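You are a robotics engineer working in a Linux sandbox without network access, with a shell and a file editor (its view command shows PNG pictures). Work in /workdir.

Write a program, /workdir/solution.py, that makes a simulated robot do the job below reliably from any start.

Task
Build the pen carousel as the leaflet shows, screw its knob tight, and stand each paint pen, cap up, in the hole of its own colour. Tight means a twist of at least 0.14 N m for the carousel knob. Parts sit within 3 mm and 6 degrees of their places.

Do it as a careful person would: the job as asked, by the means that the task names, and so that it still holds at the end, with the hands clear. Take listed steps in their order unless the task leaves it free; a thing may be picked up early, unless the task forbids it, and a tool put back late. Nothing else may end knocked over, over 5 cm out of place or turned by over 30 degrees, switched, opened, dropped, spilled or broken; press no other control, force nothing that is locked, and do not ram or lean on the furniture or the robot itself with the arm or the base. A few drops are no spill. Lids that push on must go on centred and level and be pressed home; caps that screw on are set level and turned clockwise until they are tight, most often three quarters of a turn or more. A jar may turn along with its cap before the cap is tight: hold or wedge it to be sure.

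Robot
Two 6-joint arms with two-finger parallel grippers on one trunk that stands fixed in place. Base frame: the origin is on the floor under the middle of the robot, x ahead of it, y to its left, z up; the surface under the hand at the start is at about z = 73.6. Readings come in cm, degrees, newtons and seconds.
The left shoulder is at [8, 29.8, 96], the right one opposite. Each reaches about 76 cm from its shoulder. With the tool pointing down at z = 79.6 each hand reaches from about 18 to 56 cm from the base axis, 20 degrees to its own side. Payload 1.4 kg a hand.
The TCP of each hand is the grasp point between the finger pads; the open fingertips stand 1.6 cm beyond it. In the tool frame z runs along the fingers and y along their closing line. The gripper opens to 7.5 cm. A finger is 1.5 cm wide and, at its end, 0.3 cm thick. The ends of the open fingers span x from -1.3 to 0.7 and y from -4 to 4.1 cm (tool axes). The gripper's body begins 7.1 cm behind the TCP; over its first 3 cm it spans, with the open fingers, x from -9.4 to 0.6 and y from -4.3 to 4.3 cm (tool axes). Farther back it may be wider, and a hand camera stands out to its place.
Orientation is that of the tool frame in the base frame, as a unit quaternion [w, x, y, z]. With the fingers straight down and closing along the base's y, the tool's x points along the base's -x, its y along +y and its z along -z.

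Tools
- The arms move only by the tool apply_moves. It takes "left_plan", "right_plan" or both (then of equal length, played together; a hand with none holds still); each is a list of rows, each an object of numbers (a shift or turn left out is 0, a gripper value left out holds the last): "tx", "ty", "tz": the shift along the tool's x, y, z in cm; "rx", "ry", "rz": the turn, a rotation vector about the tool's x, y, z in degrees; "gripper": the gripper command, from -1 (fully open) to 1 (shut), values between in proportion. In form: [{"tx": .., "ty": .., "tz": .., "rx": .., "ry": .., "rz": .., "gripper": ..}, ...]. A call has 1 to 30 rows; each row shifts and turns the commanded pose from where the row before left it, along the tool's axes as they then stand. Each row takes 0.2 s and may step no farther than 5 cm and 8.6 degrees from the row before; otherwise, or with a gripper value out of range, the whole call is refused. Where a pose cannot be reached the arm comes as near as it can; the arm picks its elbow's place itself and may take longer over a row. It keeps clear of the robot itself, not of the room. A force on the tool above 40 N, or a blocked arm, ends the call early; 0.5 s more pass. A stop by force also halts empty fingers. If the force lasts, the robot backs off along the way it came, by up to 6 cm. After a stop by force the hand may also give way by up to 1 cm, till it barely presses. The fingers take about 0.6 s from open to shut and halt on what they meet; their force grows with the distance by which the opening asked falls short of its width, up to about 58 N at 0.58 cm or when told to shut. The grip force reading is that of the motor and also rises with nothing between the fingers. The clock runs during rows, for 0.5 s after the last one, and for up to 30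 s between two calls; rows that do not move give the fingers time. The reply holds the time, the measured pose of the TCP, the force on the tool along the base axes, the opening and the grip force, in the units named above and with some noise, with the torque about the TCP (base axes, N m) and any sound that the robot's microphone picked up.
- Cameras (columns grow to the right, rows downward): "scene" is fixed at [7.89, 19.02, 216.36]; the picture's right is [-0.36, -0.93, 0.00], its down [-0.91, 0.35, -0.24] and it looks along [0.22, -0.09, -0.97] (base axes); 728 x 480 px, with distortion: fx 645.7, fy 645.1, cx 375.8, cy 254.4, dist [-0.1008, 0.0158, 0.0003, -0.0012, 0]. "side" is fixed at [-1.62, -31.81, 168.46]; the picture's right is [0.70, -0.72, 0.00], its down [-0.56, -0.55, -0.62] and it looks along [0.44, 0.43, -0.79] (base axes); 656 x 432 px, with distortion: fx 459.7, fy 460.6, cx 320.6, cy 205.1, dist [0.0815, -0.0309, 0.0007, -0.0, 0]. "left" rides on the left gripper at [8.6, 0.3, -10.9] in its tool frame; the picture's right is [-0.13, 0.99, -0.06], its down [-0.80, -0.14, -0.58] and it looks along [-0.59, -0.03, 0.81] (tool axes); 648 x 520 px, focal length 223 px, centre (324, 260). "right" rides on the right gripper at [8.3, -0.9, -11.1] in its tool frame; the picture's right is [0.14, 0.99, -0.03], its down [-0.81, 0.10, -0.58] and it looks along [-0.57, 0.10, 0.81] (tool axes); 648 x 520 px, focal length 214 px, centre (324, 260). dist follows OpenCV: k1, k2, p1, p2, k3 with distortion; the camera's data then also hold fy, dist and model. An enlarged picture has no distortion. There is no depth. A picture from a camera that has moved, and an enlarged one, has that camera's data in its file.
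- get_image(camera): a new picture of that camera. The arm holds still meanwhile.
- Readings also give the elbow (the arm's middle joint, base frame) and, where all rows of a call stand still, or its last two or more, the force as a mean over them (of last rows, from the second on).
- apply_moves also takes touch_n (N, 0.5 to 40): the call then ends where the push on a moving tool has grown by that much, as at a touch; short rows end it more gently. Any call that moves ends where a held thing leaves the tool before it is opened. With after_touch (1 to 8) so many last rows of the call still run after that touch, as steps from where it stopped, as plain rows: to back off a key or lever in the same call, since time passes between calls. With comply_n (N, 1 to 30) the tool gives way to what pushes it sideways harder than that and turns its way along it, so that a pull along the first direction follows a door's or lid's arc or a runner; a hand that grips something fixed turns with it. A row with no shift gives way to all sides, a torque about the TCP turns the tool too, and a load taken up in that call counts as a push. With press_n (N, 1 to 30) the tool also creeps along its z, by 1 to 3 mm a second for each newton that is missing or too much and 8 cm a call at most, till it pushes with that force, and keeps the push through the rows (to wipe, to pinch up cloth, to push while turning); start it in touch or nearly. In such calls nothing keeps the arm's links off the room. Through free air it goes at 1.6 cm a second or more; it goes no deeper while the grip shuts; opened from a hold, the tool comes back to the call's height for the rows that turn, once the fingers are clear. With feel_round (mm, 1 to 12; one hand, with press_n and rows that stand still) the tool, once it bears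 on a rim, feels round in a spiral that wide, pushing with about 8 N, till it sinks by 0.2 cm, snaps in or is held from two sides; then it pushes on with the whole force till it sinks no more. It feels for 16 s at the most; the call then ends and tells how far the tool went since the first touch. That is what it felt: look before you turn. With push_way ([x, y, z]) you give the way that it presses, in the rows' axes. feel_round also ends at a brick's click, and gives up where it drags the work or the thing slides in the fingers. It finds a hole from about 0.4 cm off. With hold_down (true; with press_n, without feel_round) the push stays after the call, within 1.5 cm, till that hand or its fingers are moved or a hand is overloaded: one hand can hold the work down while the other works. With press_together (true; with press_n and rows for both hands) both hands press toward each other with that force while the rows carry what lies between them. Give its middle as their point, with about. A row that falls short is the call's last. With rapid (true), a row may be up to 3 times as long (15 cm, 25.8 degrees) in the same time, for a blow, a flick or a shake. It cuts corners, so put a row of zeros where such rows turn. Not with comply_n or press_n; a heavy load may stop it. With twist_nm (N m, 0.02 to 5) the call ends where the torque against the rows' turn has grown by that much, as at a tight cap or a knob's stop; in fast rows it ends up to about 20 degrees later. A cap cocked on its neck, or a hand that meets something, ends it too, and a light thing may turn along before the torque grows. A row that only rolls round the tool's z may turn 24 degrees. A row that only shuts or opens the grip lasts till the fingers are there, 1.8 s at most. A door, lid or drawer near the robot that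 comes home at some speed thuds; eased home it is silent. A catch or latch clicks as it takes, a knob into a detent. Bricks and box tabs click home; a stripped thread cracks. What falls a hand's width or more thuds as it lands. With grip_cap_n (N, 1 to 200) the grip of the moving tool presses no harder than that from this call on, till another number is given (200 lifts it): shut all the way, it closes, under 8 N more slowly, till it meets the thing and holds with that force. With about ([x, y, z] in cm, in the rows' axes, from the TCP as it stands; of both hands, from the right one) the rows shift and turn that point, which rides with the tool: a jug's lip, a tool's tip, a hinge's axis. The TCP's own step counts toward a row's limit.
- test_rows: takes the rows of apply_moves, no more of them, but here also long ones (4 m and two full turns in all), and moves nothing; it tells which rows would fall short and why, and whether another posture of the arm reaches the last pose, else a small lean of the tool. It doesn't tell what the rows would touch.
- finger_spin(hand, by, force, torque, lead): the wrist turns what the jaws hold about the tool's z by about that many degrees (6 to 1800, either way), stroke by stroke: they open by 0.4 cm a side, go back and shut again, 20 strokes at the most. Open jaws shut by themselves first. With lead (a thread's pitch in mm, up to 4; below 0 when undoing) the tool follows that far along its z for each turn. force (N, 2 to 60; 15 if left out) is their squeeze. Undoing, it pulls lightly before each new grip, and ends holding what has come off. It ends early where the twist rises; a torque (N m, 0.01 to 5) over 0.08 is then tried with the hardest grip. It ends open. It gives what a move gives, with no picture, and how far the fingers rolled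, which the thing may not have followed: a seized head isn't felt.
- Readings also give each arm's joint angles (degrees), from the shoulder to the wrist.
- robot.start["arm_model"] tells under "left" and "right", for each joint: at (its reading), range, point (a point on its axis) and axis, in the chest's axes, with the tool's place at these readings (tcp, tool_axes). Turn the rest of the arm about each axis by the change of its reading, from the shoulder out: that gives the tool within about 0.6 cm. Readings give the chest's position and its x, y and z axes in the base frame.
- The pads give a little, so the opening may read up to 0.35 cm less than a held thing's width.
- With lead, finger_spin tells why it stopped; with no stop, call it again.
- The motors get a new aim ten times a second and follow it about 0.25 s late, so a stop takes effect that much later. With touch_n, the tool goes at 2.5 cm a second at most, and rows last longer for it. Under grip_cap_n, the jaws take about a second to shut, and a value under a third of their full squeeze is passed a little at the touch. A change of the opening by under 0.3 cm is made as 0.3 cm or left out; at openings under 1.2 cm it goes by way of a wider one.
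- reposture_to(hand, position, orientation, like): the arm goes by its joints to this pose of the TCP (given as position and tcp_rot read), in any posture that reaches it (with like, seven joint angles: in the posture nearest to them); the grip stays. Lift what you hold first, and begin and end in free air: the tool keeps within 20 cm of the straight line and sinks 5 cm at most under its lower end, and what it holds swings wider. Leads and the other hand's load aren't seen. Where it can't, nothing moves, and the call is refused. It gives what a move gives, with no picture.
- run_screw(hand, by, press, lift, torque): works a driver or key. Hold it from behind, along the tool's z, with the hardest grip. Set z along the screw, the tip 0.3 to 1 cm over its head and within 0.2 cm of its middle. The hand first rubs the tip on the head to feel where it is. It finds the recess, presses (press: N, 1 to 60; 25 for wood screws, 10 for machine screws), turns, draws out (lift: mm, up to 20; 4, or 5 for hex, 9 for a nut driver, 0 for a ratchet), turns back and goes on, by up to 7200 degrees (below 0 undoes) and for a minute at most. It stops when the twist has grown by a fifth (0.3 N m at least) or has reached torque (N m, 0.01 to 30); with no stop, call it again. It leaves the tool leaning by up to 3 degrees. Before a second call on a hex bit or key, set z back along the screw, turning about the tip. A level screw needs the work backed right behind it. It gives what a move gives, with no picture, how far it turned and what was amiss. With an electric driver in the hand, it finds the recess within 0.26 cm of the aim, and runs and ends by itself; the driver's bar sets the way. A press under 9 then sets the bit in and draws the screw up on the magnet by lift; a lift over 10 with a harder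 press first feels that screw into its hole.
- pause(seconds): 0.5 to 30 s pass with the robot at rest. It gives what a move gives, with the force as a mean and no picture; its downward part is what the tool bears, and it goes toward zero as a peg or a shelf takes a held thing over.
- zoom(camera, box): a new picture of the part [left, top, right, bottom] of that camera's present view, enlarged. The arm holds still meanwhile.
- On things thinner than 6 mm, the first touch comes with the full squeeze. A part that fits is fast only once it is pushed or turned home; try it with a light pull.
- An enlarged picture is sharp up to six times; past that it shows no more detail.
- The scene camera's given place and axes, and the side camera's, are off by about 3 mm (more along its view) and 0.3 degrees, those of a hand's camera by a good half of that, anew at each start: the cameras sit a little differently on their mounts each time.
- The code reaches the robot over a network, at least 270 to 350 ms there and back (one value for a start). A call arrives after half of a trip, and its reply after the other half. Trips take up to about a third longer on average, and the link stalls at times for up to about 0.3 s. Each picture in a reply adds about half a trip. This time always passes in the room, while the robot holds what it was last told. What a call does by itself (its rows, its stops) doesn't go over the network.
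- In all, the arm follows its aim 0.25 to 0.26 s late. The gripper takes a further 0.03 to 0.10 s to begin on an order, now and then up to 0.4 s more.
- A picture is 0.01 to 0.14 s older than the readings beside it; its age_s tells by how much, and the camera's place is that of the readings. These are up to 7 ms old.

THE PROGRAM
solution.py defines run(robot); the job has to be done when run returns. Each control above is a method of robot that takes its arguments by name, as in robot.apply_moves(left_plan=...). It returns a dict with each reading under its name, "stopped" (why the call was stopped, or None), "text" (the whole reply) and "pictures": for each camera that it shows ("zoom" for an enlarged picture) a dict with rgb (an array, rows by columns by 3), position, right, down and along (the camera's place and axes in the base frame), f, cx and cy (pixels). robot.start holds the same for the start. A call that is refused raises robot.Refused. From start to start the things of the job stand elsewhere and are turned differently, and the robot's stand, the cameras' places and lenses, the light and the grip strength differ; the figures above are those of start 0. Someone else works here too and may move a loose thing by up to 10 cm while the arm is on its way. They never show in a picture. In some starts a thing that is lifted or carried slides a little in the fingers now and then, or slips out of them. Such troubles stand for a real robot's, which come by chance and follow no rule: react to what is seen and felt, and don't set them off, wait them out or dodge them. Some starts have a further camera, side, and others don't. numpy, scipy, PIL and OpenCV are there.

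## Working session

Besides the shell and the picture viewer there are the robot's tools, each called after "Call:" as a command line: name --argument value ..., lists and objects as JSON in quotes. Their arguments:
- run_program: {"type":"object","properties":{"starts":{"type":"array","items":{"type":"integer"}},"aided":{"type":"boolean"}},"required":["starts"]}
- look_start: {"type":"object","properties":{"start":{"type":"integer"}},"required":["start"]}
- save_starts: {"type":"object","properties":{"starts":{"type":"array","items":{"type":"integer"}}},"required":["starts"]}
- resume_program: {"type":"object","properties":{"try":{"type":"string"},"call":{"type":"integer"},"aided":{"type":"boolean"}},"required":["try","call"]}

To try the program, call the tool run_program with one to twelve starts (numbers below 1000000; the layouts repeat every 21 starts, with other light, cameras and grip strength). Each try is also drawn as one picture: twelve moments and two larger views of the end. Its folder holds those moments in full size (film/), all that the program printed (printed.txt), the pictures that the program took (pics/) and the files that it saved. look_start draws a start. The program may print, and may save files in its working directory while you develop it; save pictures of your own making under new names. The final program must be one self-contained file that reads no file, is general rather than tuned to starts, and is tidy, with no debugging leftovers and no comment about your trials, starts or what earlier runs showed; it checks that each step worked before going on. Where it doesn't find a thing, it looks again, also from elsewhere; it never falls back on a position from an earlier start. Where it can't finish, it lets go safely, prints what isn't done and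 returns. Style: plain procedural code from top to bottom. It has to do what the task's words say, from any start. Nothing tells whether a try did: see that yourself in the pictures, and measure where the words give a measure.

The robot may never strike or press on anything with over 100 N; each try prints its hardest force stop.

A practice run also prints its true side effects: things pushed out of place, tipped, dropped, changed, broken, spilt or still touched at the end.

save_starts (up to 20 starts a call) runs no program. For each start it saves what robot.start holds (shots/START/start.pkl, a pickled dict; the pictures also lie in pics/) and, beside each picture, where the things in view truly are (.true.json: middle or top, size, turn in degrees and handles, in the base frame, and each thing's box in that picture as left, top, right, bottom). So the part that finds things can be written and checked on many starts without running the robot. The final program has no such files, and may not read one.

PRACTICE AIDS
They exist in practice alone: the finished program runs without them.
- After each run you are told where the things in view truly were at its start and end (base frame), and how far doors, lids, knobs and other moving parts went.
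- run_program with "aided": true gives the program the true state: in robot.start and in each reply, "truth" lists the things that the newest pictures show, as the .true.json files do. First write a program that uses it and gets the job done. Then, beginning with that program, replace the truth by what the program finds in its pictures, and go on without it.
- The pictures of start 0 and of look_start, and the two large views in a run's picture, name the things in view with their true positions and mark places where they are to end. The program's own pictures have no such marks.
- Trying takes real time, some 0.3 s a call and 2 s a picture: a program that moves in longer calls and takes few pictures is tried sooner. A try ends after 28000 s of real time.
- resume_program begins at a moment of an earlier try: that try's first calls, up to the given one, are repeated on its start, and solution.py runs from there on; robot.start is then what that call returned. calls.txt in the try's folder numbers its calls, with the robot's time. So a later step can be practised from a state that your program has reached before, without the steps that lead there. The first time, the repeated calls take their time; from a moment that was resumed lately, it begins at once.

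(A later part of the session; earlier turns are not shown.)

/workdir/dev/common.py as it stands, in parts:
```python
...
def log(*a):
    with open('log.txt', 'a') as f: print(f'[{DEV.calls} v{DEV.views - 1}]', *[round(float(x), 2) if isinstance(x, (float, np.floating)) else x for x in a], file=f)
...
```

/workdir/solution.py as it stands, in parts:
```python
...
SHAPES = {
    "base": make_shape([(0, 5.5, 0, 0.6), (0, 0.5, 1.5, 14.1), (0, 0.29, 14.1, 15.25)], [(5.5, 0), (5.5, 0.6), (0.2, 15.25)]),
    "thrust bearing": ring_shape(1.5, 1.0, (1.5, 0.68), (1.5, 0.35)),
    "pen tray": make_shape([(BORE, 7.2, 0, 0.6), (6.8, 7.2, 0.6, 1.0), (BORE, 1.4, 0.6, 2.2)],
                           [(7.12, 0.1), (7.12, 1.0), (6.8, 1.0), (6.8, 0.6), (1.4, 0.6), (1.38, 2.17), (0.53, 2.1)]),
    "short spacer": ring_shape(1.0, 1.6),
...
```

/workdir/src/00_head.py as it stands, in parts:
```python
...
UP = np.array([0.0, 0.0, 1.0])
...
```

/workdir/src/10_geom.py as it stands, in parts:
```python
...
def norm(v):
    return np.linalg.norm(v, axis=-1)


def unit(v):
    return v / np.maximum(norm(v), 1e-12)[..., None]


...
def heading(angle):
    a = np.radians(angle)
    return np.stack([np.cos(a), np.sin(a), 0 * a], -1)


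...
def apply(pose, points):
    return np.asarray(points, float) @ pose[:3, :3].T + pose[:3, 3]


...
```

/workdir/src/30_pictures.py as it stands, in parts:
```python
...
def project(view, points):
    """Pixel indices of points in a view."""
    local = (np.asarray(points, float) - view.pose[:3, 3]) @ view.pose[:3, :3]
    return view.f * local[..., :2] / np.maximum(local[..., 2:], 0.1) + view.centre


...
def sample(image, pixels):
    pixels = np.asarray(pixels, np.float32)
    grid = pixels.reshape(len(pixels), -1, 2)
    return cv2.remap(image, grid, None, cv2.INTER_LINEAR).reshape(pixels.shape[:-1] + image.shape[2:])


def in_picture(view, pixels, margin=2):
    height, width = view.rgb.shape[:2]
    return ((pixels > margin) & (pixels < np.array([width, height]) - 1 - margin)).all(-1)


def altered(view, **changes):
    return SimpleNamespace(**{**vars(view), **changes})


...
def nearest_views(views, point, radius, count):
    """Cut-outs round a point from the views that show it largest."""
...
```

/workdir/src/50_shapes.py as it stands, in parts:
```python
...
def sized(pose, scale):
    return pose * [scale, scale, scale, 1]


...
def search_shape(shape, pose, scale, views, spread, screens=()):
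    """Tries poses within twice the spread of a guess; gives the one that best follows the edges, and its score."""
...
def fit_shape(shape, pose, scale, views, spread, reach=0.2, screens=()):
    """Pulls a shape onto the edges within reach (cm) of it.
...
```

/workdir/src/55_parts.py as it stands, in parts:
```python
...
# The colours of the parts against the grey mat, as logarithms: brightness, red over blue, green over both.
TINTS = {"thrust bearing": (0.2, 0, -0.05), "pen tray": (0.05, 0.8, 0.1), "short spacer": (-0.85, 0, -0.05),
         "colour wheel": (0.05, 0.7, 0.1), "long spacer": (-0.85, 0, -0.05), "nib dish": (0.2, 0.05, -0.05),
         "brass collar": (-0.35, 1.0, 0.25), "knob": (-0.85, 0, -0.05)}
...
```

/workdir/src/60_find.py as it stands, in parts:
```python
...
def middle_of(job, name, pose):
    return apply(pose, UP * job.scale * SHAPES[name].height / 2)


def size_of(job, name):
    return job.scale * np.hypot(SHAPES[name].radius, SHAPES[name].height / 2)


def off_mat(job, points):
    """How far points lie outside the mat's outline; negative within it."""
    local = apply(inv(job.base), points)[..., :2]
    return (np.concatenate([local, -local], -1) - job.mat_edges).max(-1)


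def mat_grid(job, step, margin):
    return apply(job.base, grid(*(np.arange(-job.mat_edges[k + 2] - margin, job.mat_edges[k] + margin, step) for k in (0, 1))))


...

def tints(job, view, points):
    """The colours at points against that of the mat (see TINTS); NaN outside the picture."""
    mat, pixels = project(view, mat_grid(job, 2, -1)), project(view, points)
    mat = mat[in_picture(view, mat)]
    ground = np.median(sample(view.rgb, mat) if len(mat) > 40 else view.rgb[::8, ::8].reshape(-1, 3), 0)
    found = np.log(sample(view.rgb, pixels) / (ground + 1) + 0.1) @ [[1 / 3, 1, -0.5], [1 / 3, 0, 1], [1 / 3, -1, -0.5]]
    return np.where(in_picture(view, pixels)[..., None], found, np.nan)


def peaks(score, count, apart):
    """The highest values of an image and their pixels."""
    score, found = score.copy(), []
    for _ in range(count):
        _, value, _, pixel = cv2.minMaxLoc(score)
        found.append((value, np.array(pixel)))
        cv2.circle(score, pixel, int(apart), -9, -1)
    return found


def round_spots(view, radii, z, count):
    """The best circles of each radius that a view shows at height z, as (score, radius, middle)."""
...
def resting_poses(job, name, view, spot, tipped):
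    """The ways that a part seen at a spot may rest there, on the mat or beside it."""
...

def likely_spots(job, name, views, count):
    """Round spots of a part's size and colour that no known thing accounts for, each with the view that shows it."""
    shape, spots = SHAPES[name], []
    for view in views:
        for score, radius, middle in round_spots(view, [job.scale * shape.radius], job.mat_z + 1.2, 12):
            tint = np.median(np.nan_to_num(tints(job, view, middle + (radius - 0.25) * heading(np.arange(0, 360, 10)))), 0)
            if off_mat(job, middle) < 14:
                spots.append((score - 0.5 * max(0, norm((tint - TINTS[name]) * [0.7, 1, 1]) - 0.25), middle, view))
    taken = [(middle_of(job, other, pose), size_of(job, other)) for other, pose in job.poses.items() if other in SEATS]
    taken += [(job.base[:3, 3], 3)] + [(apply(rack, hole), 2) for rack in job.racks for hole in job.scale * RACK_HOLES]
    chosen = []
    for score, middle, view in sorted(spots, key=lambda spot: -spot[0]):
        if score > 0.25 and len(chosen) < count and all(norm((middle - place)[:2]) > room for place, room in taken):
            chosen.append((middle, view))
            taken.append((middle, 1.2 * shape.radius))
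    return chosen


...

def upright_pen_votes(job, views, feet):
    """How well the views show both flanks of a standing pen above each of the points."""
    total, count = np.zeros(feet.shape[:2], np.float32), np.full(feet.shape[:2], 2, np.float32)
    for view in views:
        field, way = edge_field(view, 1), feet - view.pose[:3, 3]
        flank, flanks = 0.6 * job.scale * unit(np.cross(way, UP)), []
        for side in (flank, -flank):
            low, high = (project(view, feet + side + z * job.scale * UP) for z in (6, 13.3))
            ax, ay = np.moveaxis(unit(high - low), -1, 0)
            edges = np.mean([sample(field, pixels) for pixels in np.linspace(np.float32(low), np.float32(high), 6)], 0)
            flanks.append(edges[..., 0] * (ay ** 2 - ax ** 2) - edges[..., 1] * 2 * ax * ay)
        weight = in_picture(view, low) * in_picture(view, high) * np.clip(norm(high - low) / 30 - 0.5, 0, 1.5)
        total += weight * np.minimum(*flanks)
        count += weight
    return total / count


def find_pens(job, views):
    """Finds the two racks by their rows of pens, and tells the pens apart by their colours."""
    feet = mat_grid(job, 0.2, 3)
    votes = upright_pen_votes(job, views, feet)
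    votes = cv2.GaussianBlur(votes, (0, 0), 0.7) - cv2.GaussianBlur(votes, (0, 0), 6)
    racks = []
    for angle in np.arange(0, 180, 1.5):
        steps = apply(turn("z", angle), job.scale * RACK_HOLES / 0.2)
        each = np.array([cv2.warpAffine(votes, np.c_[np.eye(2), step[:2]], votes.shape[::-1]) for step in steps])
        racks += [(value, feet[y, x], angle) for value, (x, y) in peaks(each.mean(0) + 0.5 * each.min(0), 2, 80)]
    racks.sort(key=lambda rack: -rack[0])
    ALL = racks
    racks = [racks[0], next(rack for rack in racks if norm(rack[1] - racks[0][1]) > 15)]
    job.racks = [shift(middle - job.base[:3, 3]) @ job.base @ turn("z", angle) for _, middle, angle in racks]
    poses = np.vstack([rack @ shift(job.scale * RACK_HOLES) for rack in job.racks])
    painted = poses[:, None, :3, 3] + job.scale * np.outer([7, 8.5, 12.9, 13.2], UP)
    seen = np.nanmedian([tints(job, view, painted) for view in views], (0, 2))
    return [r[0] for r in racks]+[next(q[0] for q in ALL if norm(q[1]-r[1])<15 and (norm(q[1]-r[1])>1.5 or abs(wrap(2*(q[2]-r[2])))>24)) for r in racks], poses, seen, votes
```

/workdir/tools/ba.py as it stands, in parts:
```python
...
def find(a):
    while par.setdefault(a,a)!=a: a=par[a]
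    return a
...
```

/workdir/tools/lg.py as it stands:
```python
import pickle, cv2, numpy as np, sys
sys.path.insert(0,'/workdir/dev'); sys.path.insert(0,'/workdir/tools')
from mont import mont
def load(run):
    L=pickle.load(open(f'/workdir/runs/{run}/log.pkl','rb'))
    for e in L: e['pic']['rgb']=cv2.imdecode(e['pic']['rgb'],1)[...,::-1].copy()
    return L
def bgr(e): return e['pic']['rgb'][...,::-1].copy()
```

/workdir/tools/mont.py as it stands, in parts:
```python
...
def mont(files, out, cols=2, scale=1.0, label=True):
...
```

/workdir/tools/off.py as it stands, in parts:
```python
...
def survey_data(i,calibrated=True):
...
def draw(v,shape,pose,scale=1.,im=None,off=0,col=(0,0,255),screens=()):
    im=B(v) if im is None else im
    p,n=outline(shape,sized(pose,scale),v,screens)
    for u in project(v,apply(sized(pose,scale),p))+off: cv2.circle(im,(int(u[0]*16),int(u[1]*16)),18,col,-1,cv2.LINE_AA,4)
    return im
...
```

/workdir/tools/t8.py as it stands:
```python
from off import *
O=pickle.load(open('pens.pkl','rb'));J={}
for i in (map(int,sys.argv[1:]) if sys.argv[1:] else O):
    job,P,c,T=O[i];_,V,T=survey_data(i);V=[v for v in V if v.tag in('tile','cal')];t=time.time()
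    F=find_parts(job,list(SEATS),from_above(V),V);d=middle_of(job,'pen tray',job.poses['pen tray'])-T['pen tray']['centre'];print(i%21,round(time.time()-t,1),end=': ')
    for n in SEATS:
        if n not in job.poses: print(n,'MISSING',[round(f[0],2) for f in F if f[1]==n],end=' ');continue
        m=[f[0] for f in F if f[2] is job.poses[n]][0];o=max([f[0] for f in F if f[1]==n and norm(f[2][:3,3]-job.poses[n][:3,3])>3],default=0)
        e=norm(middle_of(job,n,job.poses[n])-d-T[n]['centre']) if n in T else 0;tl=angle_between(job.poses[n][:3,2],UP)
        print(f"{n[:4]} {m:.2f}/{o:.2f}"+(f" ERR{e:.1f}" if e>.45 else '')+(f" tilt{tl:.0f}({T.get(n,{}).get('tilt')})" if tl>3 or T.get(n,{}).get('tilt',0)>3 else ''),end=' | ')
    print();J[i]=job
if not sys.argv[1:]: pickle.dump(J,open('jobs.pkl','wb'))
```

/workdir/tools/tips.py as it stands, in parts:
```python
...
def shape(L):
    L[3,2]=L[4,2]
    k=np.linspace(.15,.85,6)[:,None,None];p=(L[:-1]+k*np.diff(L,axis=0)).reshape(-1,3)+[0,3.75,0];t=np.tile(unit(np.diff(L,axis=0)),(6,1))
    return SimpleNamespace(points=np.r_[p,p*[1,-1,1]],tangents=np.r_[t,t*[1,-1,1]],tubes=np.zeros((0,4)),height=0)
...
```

```bash
cd /workdir; sed -i 's/"pen tray": (0.05, 0.8, 0.1)/"pen tray": (0.15, 0.45, 0.05)/; s/"colour wheel": (0.05, 0.7, 0.1)/"colour wheel": (0.15, 0.45, 0.05)/' src/55_parts.py; cd tools; sed -i "s/V=\[v for v in V if v.tag in('tile','cal')\];t=/V=[v for v in V if v.tag in('tile','cal')];V.append(altered(whole(i)[0],pose=V[0].pose));t=/; 1a from t1 import whole" t8.py; python3 t8.py
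```

```text
0 7.7: thru 0.68/0.50 | pen  0.68/0.41 | shor 0.72/0.50 | colo 0.55/0.21 | long 0.71/0.42 | nib  0.71/0.29 | bras 0.64/0.47 | knob 0.66/0.47 | 
1 7.9: thru 0.70/0.62 | pen  0.78/0.42 | shor 0.57/0.50 tilt89(90) | colo 0.61/0.21 | long 0.78/0.34 | nib  0.77/0.28 | bras 0.74/0.38 | knob 0.71/0.48 | 
2 7.0: thru 0.70/0.47 | pen  0.72/0.43 | shor 0.72/0.59 | colo 0.64/0.22 | long 0.72/0.41 | nib  0.82/0.27 | bras 0.65/0.56 | knob 0.69/0.43 | 
3 11.4: thru 0.69/0.57 | pen  0.76/0.42 | shor 0.65/0.48 | colo 0.61/0.23 | long 0.75/0.33 | nib  0.77/0.27 tilt29(29) | bras 0.71/0.45 | knob 0.72/0.30 | 
4 7.7: thru 0.67/0.59 | pen  0.72/0.41 | shor 0.75/0.54 | colo 0.57/0.17 | long 0.72/0.38 | nib  0.76/0.28 | bras 0.71/0.47 | knob 0.72/0.47 | 
5 7.8: thru 0.69/0.62 | pen  0.53/0.44 | shor 0.69/0.53 | colo 0.59/0.19 | long 0.74/0.37 | nib  0.80/0.28 | bras 0.72/0.61 | knob 0.74/0.48 | 
6 7.5: thru 0.67/0.68 | pen  0.70/0.40 | shor 0.52/0.52 tilt0(90) | colo 0.52/0.22 | long 0.68/0.34 | nib  0.74/0.29 | bras 0.64/0.43 | knob 0.72/0.40 | 
7 7.3: thru 0.62/0.52 | pen  0.74/0.42 | shor 0.70/0.50 | colo 0.58/0.22 | long 0.76/0.46 | nib  0.77/0.30 | bras 0.68/0.41 | knob 0.65/0.35 | 
8 7.8: thru 0.65/0.35 | pen  0.73/0.40 | shor 0.68/0.47 | colo 0.57/0.21 | long 0.73/0.37 | nib  0.72/0.28 | bras 0.63/0.41 | knob 0.67/0.41 | 
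9 7.8: thru 0.64/0.59 | pen  0.73/0.39 | shor 0.75/0.52 | colo 0.55/0.23 | long 0.75/0.41 | nib  0.57/0.28 tilt1(19) | bras 0.64/0.43 | knob 0.72/0.45 | 
10 7.9: thru 0.62/0.58 | pen  0.70/0.42 | shor 0.71/0.50 | colo 0.56/0.21 ERR0.5 | long 0.71/0.48 | nib  0.76/0.28 | bras 0.66/0.42 | knob 0.72/0.34 | 
11 8.1: thru 0.67/0.61 | pen  0.70/0.43 | shor 0.52/0.61 | colo 0.62/0.23 | long 0.79/0.43 | nib  0.81/0.26 | bras 0.72/0.50 | knob 0.70/0.34 | 
12 8.6: thru 0.66/0.36 | pen  0.71/0.43 | shor 0.75/0.52 | colo 0.60/0.23 | long 0.78/0.41 | nib  0.77/0.27 | bras 0.67/0.47 | knob 0.42/0.48 tilt178(None) | 
13 8.0: thru 0.65/0.52 | pen  0.70/0.43 | shor 0.56/0.52 | colo 0.57/0.21 | long 0.70/0.33 | nib  0.73/0.26 | bras 0.66/0.44 | knob 0.72/0.46 | 
14 8.1: thru 0.72/0.59 | pen  0.74/0.43 | shor 0.75/0.50 | colo 0.62/0.22 | long 0.70/0.50 | nib  0.73/0.26 | bras 0.68/0.49 | knob 0.69/0.45 | 
15 9.2: thru 0.70/0.46 | pen  0.70/0.43 | shor 0.74/0.60 | colo 0.58/0.20 | long 0.70/0.41 | nib  0.80/0.29 | bras 0.74/0.51 | knob 0.63/0.47 tilt15(None) | 
16 6.7: thru 0.69/0.44 | pen  0.70/0.42 | shor 0.76/0.52 | colo 0.62/0.21 | long 0.74/0.46 | nib  0.80/0.26 | bras 0.69/0.49 | knob 0.65/0.47 | 
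17 7.2: thru 0.67/0.60 | pen  0.72/0.43 | shor 0.56/0.50 | colo 0.59/0.23 | long 0.77/0.30 | nib  0.75/0.29 | bras 0.69/0.43 | knob 0.70/0.36 | 
18 7.3: thru 0.67/0.61 | pen  0.71/0.38 | shor 0.76/0.52 | colo 0.59/0.23 | long 0.77/0.39 | nib  0.59/0.30 tilt0(20) | bras 0.60/0.44 | knob 0.70/0.46 | 
19 7.7: thru 0.68/0.53 | pen  0.72/0.43 | shor 0.76/0.55 | colo 0.61/0.23 | long 0.76/0.49 | nib  0.75/0.27 | bras 0.66/0.50 | knob 0.71/0.35 | 
```

```bash
cd /workdir/tools; cat > t10.py <<'E'
from off import *
J=pickle.load(open('jobs.pkl','rb'));ims=[]
for i,n in ((33,'knob'),(36,'knob'),(21,'knob'),(27,'short spacer'),(32,'short spacer')):
    job=J[i];_,V,T=survey_data(i);V=[v for v in V if v.tag in('tile','cal')];P=job.poses[n]
    for v in nearest_views(V,middle_of(job,n,P),1.5,7):
        k=250/max(v.rgb.shape[:2]);w=altered(v,rgb=np.uint8(255*(cv2.resize(v.rgb,None,fx=k,fy=k,interpolation=cv2.INTER_CUBIC)/255)**.7),f=v.f*k,centre=(v.centre+.5)*k-.5)
        ims.append(draw(w,SHAPES[n],P,job.scale)[::-1,::-1].copy())
mont(ims,'../v/a.png',7,1)
E
python3 t10.py
```

```text
(no output)
```

View /workdir/v/a.png

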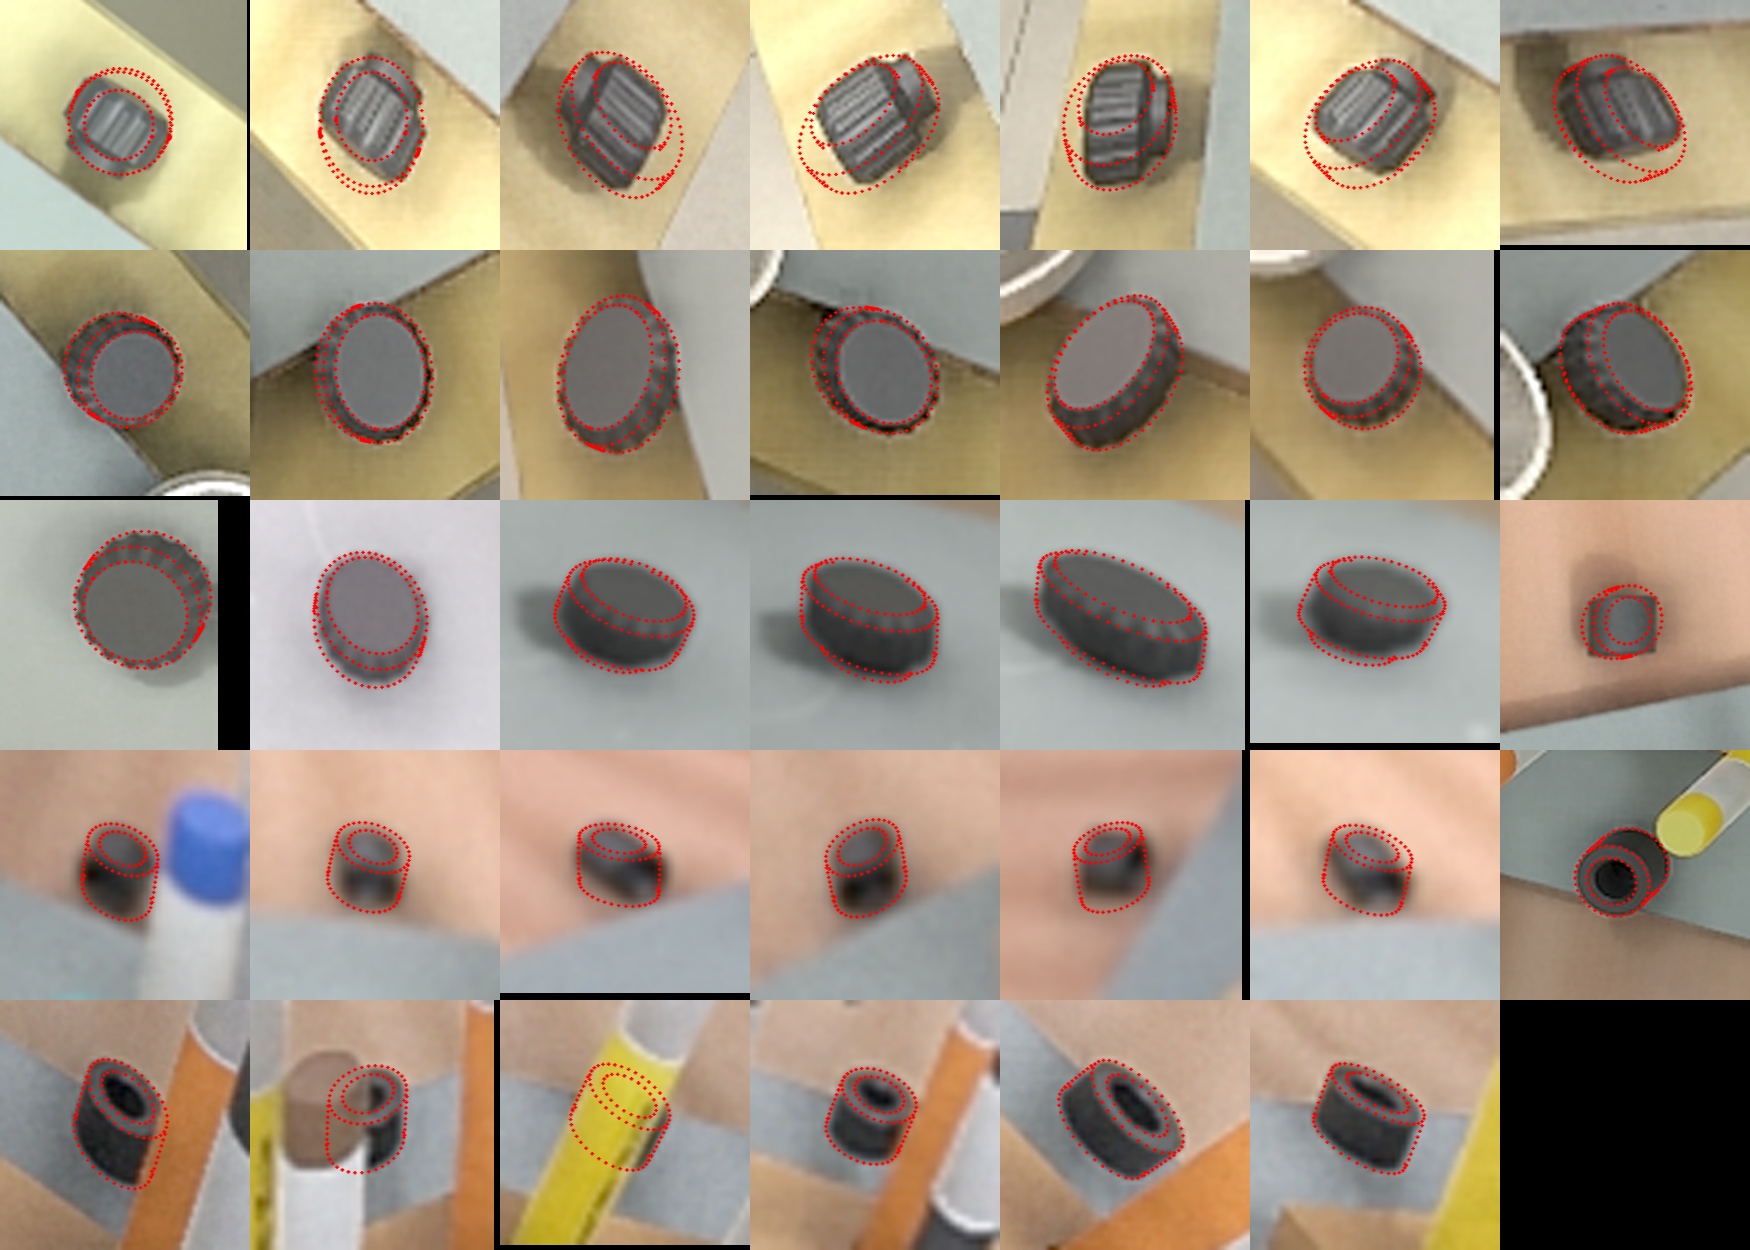

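```bash
cd /workdir; python3 - <<'E'
s=open('src/60_find.py').read()
a=s.index('def tints');b=s.index('def peaks')
s=s[:a]+'''def balance(job, views):
    """Notes the mat's colour in each view, as the grey that other colours are judged against."""
    for view in views:
        pixels = project(view, mat_grid(job, 2, -1))
        pixels = pixels[in_picture(view, pixels)]
        view.ground = np.median(sample(view.rgb, pixels) if len(pixels) > 40 else view.rgb[::8, ::8].reshape(-1, 3), 0) + 1


def tints(view, points):
    """The colours at points of a balanced view (see TINTS); NaN outside the picture."""
    pixels = project(view, points)
    found = np.log(sample(view.rgb, pixels) / view.ground + 0.1) @ [[1 / 3, 1, -0.5], [1 / 3, 0, 1], [1 / 3, -1, -0.5]]
    return np.where(in_picture(view, pixels)[..., None], found, np.nan)


def off_colour(name, views, points):
    """How far, from 0 to 1, the colours at points are from a part's own."""
    misses = norm((np.array([tints(view, points) for view in views]) - TINTS[name]) * [0.8, 1, 1])
    return np.clip(np.nan_to_num(misses, nan=0.6) - 0.3, 0, 1).mean()


'''+s[b:]
a=s.index('def likely_spots');b=s.index('def upright_pen_votes')
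s=s[:a]+'''def likely_spots(job, name, views):
    """Round spots of a part's size and colour that no known thing accounts for, each with the view that shows it."""
    radius, spots = job.scale * SHAPES[name].radius, []
    for view in views:
        for score, _, middle in round_spots(view, [radius], job.mat_z + 1.2, 12):
            rim = middle + (radius - 0.25) * heading(np.arange(0, 360, 10))
            if off_mat(job, middle) < 14:
                spots.append((score - 0.6 * off_colour(name, [view], rim), middle, view))
    taken = [(middle_of(job, other, pose), size_of(job, other)) for other, pose in job.poses.items() if other in SEATS]
    taken += [(job.base[:3, 3], 3)] + [(apply(rack, hole), 2) for rack in job.racks for hole in job.scale * RACK_HOLES]
    chosen = []
    for score, middle, view in sorted(spots, key=lambda spot: -spot[0]):
        if score > 0.2 and len(chosen) < 5 and all(norm((middle - place)[:2]) > room for place, room in taken):
            chosen.append((middle, view))
            taken.append((middle, 1.2 * radius))
    return chosen


def weigh_poses(job, name, guesses, views, spread):
    """Fits a part round the most promising guesses; gives (merit, name, pose) for each."""
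    shape, weighed = SHAPES[name], []
    searched = sorted((search_shape(shape, guess, job.scale, views, spread) for guess in guesses), key=lambda found: -found[1])
    for pose, score in searched[:3]:
        fit = fit_shape(shape, pose, job.scale, views, spread, 0.15)
        skin = shape.points - 0.2 * unit(shape.points - shape.height / 2 * UP)
        merit = (score + 2 * fit.found.mean()) / 3 - 0.6 * off_colour(name, views, apply(sized(fit.pose, job.scale), skin))
        weighed.append((merit, name, fit.pose))
    return weighed


def find_parts(job, names, overviews, views):
    """Looks for parts in the overviews, tells them apart by shape and colour in all views, and notes their poses."""
    finds = []
    for tipped in (False, True):
        for name in names:
            if name in job.poses or tipped and size_of(job, name) > 5:
                continue
            spread = [0.45, 0.45, 0.2, 5, 5, 8, 0] if tipped else [0.4, 0.4, 0.1, 0.3, 0.3, 3 * (name == "colour wheel"), 0]
            for spot, view in likely_spots(job, name, overviews)[:3 if tipped else 5]:
                near = nearest_views(views, spot, size_of(job, name), 6)
                finds += weigh_poses(job, name, resting_poses(job, name, view, spot, tipped), near, spread) if near else []
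        for merit, name, pose in sorted(finds, key=lambda find: -find[0]):
            free = all(norm(middle_of(job, name, pose) - middle_of(job, *other)) > 1.6 for other in job.poses.items())
            if name not in job.poses and free and merit > (0.25 if tipped else 0.6):
                job.poses[name] = pose
    return finds


'''+s[b:]
s=s.replace('tints(job, view, painted)','tints(view, painted)')
open('src/60_find.py','w').write(s)
E
cd tools; sed -i 's/;t=time.time()$/;balance(job,V);t=time.time()/' t8.py; python3 t8.py; python3 t10.py
```

```text
0 10.2: thru 0.64/0.22 | pen  0.65/0.36 | shor 0.68/0.46 | colo 0.44/0.19 | long 0.67/0.34 | nib  0.69/0.21 | bras 0.52/0.23 | knob 0.64/0.17 | 
1 9.6: thru 0.65/0.42 | pen  0.73/0.26 | shor 0.58/0.46 tilt89(90) | colo 0.50/0.17 | long 0.76/0.27 | nib  0.78/0.20 | bras 0.61/0.19 | knob 0.72/0.19 | 
2 8.9: thru 0.63/0.30 | pen  0.69/0.38 | shor 0.68/0.46 | colo 0.51/0.20 | long 0.69/0.32 | nib  0.80/0.18 | bras 0.52/0.34 | knob 0.66/0.16 | 
3 13.4: thru 0.63/0.42 | pen  0.73/0.36 | shor 0.64/0.44 | colo 0.46/0.20 | long 0.72/0.27 | nib  0.77/0.20 tilt29(29) | bras 0.57/0.26 | knob 0.68/0.14 | 
4 9.2: thru 0.64/0.33 | pen  0.69/0.36 | shor 0.71/0.50 | colo 0.44/0.20 | long 0.69/0.29 | nib  0.76/0.19 | bras 0.60/0.25 | knob 0.73/0.19 | 
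5 10.4: thru 0.66/0.42 | pen  0.64/0.37 | shor 0.67/0.50 | colo 0.46/0.18 | long 0.71/0.29 | nib  0.78/0.20 | bras 0.56/0.36 | knob 0.73/0.17 | 
6 11.3: thru 0.64/0.50 | pen  0.66/0.36 | shor 0.62/0.49 tilt89(90) | colo 0.40/0.20 | long 0.63/0.21 | nib  0.72/0.22 | bras 0.54/0.21 | knob 0.70/0.17 | 
7 12.2: thru 0.57/0.30 | pen  0.71/0.38 | shor 0.66/0.47 | colo 0.45/0.20 | long 0.74/0.40 | nib  0.76/0.21 | bras 0.53/0.27 | knob 0.66/0.20 | 
8 10.2: thru 0.63/0.31 | pen  0.68/0.35 | shor 0.63/0.41 | colo 0.45/0.18 | long 0.70/0.28 | nib  0.72/0.21 | bras 0.48/0.19 | knob 0.67/0.19 | 
9 14.9: thru 0.58/0.38 | pen  0.66/0.34 | shor 0.72/0.49 | colo 0.41/0.19 | long 0.73/0.32 | nib  0.72/0.20 tilt19(19) | bras 0.50/0.21 | knob 0.72/0.24 | 
10 11.3: thru 0.57/0.33 | pen  0.66/0.37 | shor 0.67/0.46 | colo 0.43/0.19 ERR0.5 | long 0.67/0.38 | nib  0.75/0.18 | bras 0.49/0.25 | knob 0.72/0.18 | 
11 11.5: thru 0.61/0.36 | pen  0.66/0.36 | shor 0.39/0.44 | colo 0.48/0.20 | long 0.76/0.14 | nib  0.80/0.18 | bras 0.57/0.14 | knob 0.70/0.18 | 
12 12.5: thru 0.62/0.33 | pen  0.67/0.36 | shor 0.71/0.49 | colo 0.47/0.20 | long 0.74/0.31 | nib  0.75/0.19 | bras 0.53/0.20 | knob 0.38/0.16 tilt93(None) | 
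13 11.8: thru 0.61/0.32 | pen  0.67/0.36 | shor 0.49/0.47 | colo 0.43/0.18 | long 0.67/0.22 | nib  0.73/0.19 | bras 0.51/0.30 | knob 0.73/0.18 | 
14 10.4: thru 0.67/0.45 | pen  0.71/0.37 | shor 0.72/0.47 | colo 0.48/0.20 | long 0.67/0.41 | nib  0.72/0.19 | bras 0.52/0.16 | knob 0.67/0.23 | 
15 13.4: thru 0.65/0.27 | pen  0.64/0.38 | shor 0.67/0.43 | colo 0.46/0.19 | long 0.67/0.28 | nib  0.79/0.22 | bras 0.58/0.32 | knob 0.62/0.17 tilt15(None) | 
16 9.8: thru 0.63/0.31 | pen  0.67/0.36 | shor 0.72/0.50 | colo 0.48/0.19 | long 0.72/0.39 | nib  0.77/0.17 | bras 0.53/0.20 | knob 0.65/0.20 | 
17 10.6: thru 0.63/0.34 | pen  0.69/0.38 | shor 0.50/0.47 | colo 0.46/0.21 | long 0.74/0.16 | nib  0.75/0.20 | bras 0.57/0.18 | knob 0.71/0.17 | 
18 13.2: thru 0.65/0.37 | pen  0.66/0.36 | shor 0.71/0.48 | colo 0.47/0.20 | long 0.74/0.28 | nib  0.70/0.22 tilt19(20) | bras 0.45/0.18 | knob 0.71/0.19 | 
19 10.0: thru 0.64/0.26 | pen  0.67/0.36 | shor 0.72/0.47 | colo 0.48/0.19 | long 0.72/0.40 | nib  0.75/0.19 | bras 0.50/0.32 | knob 0.71/0.15 | 
```

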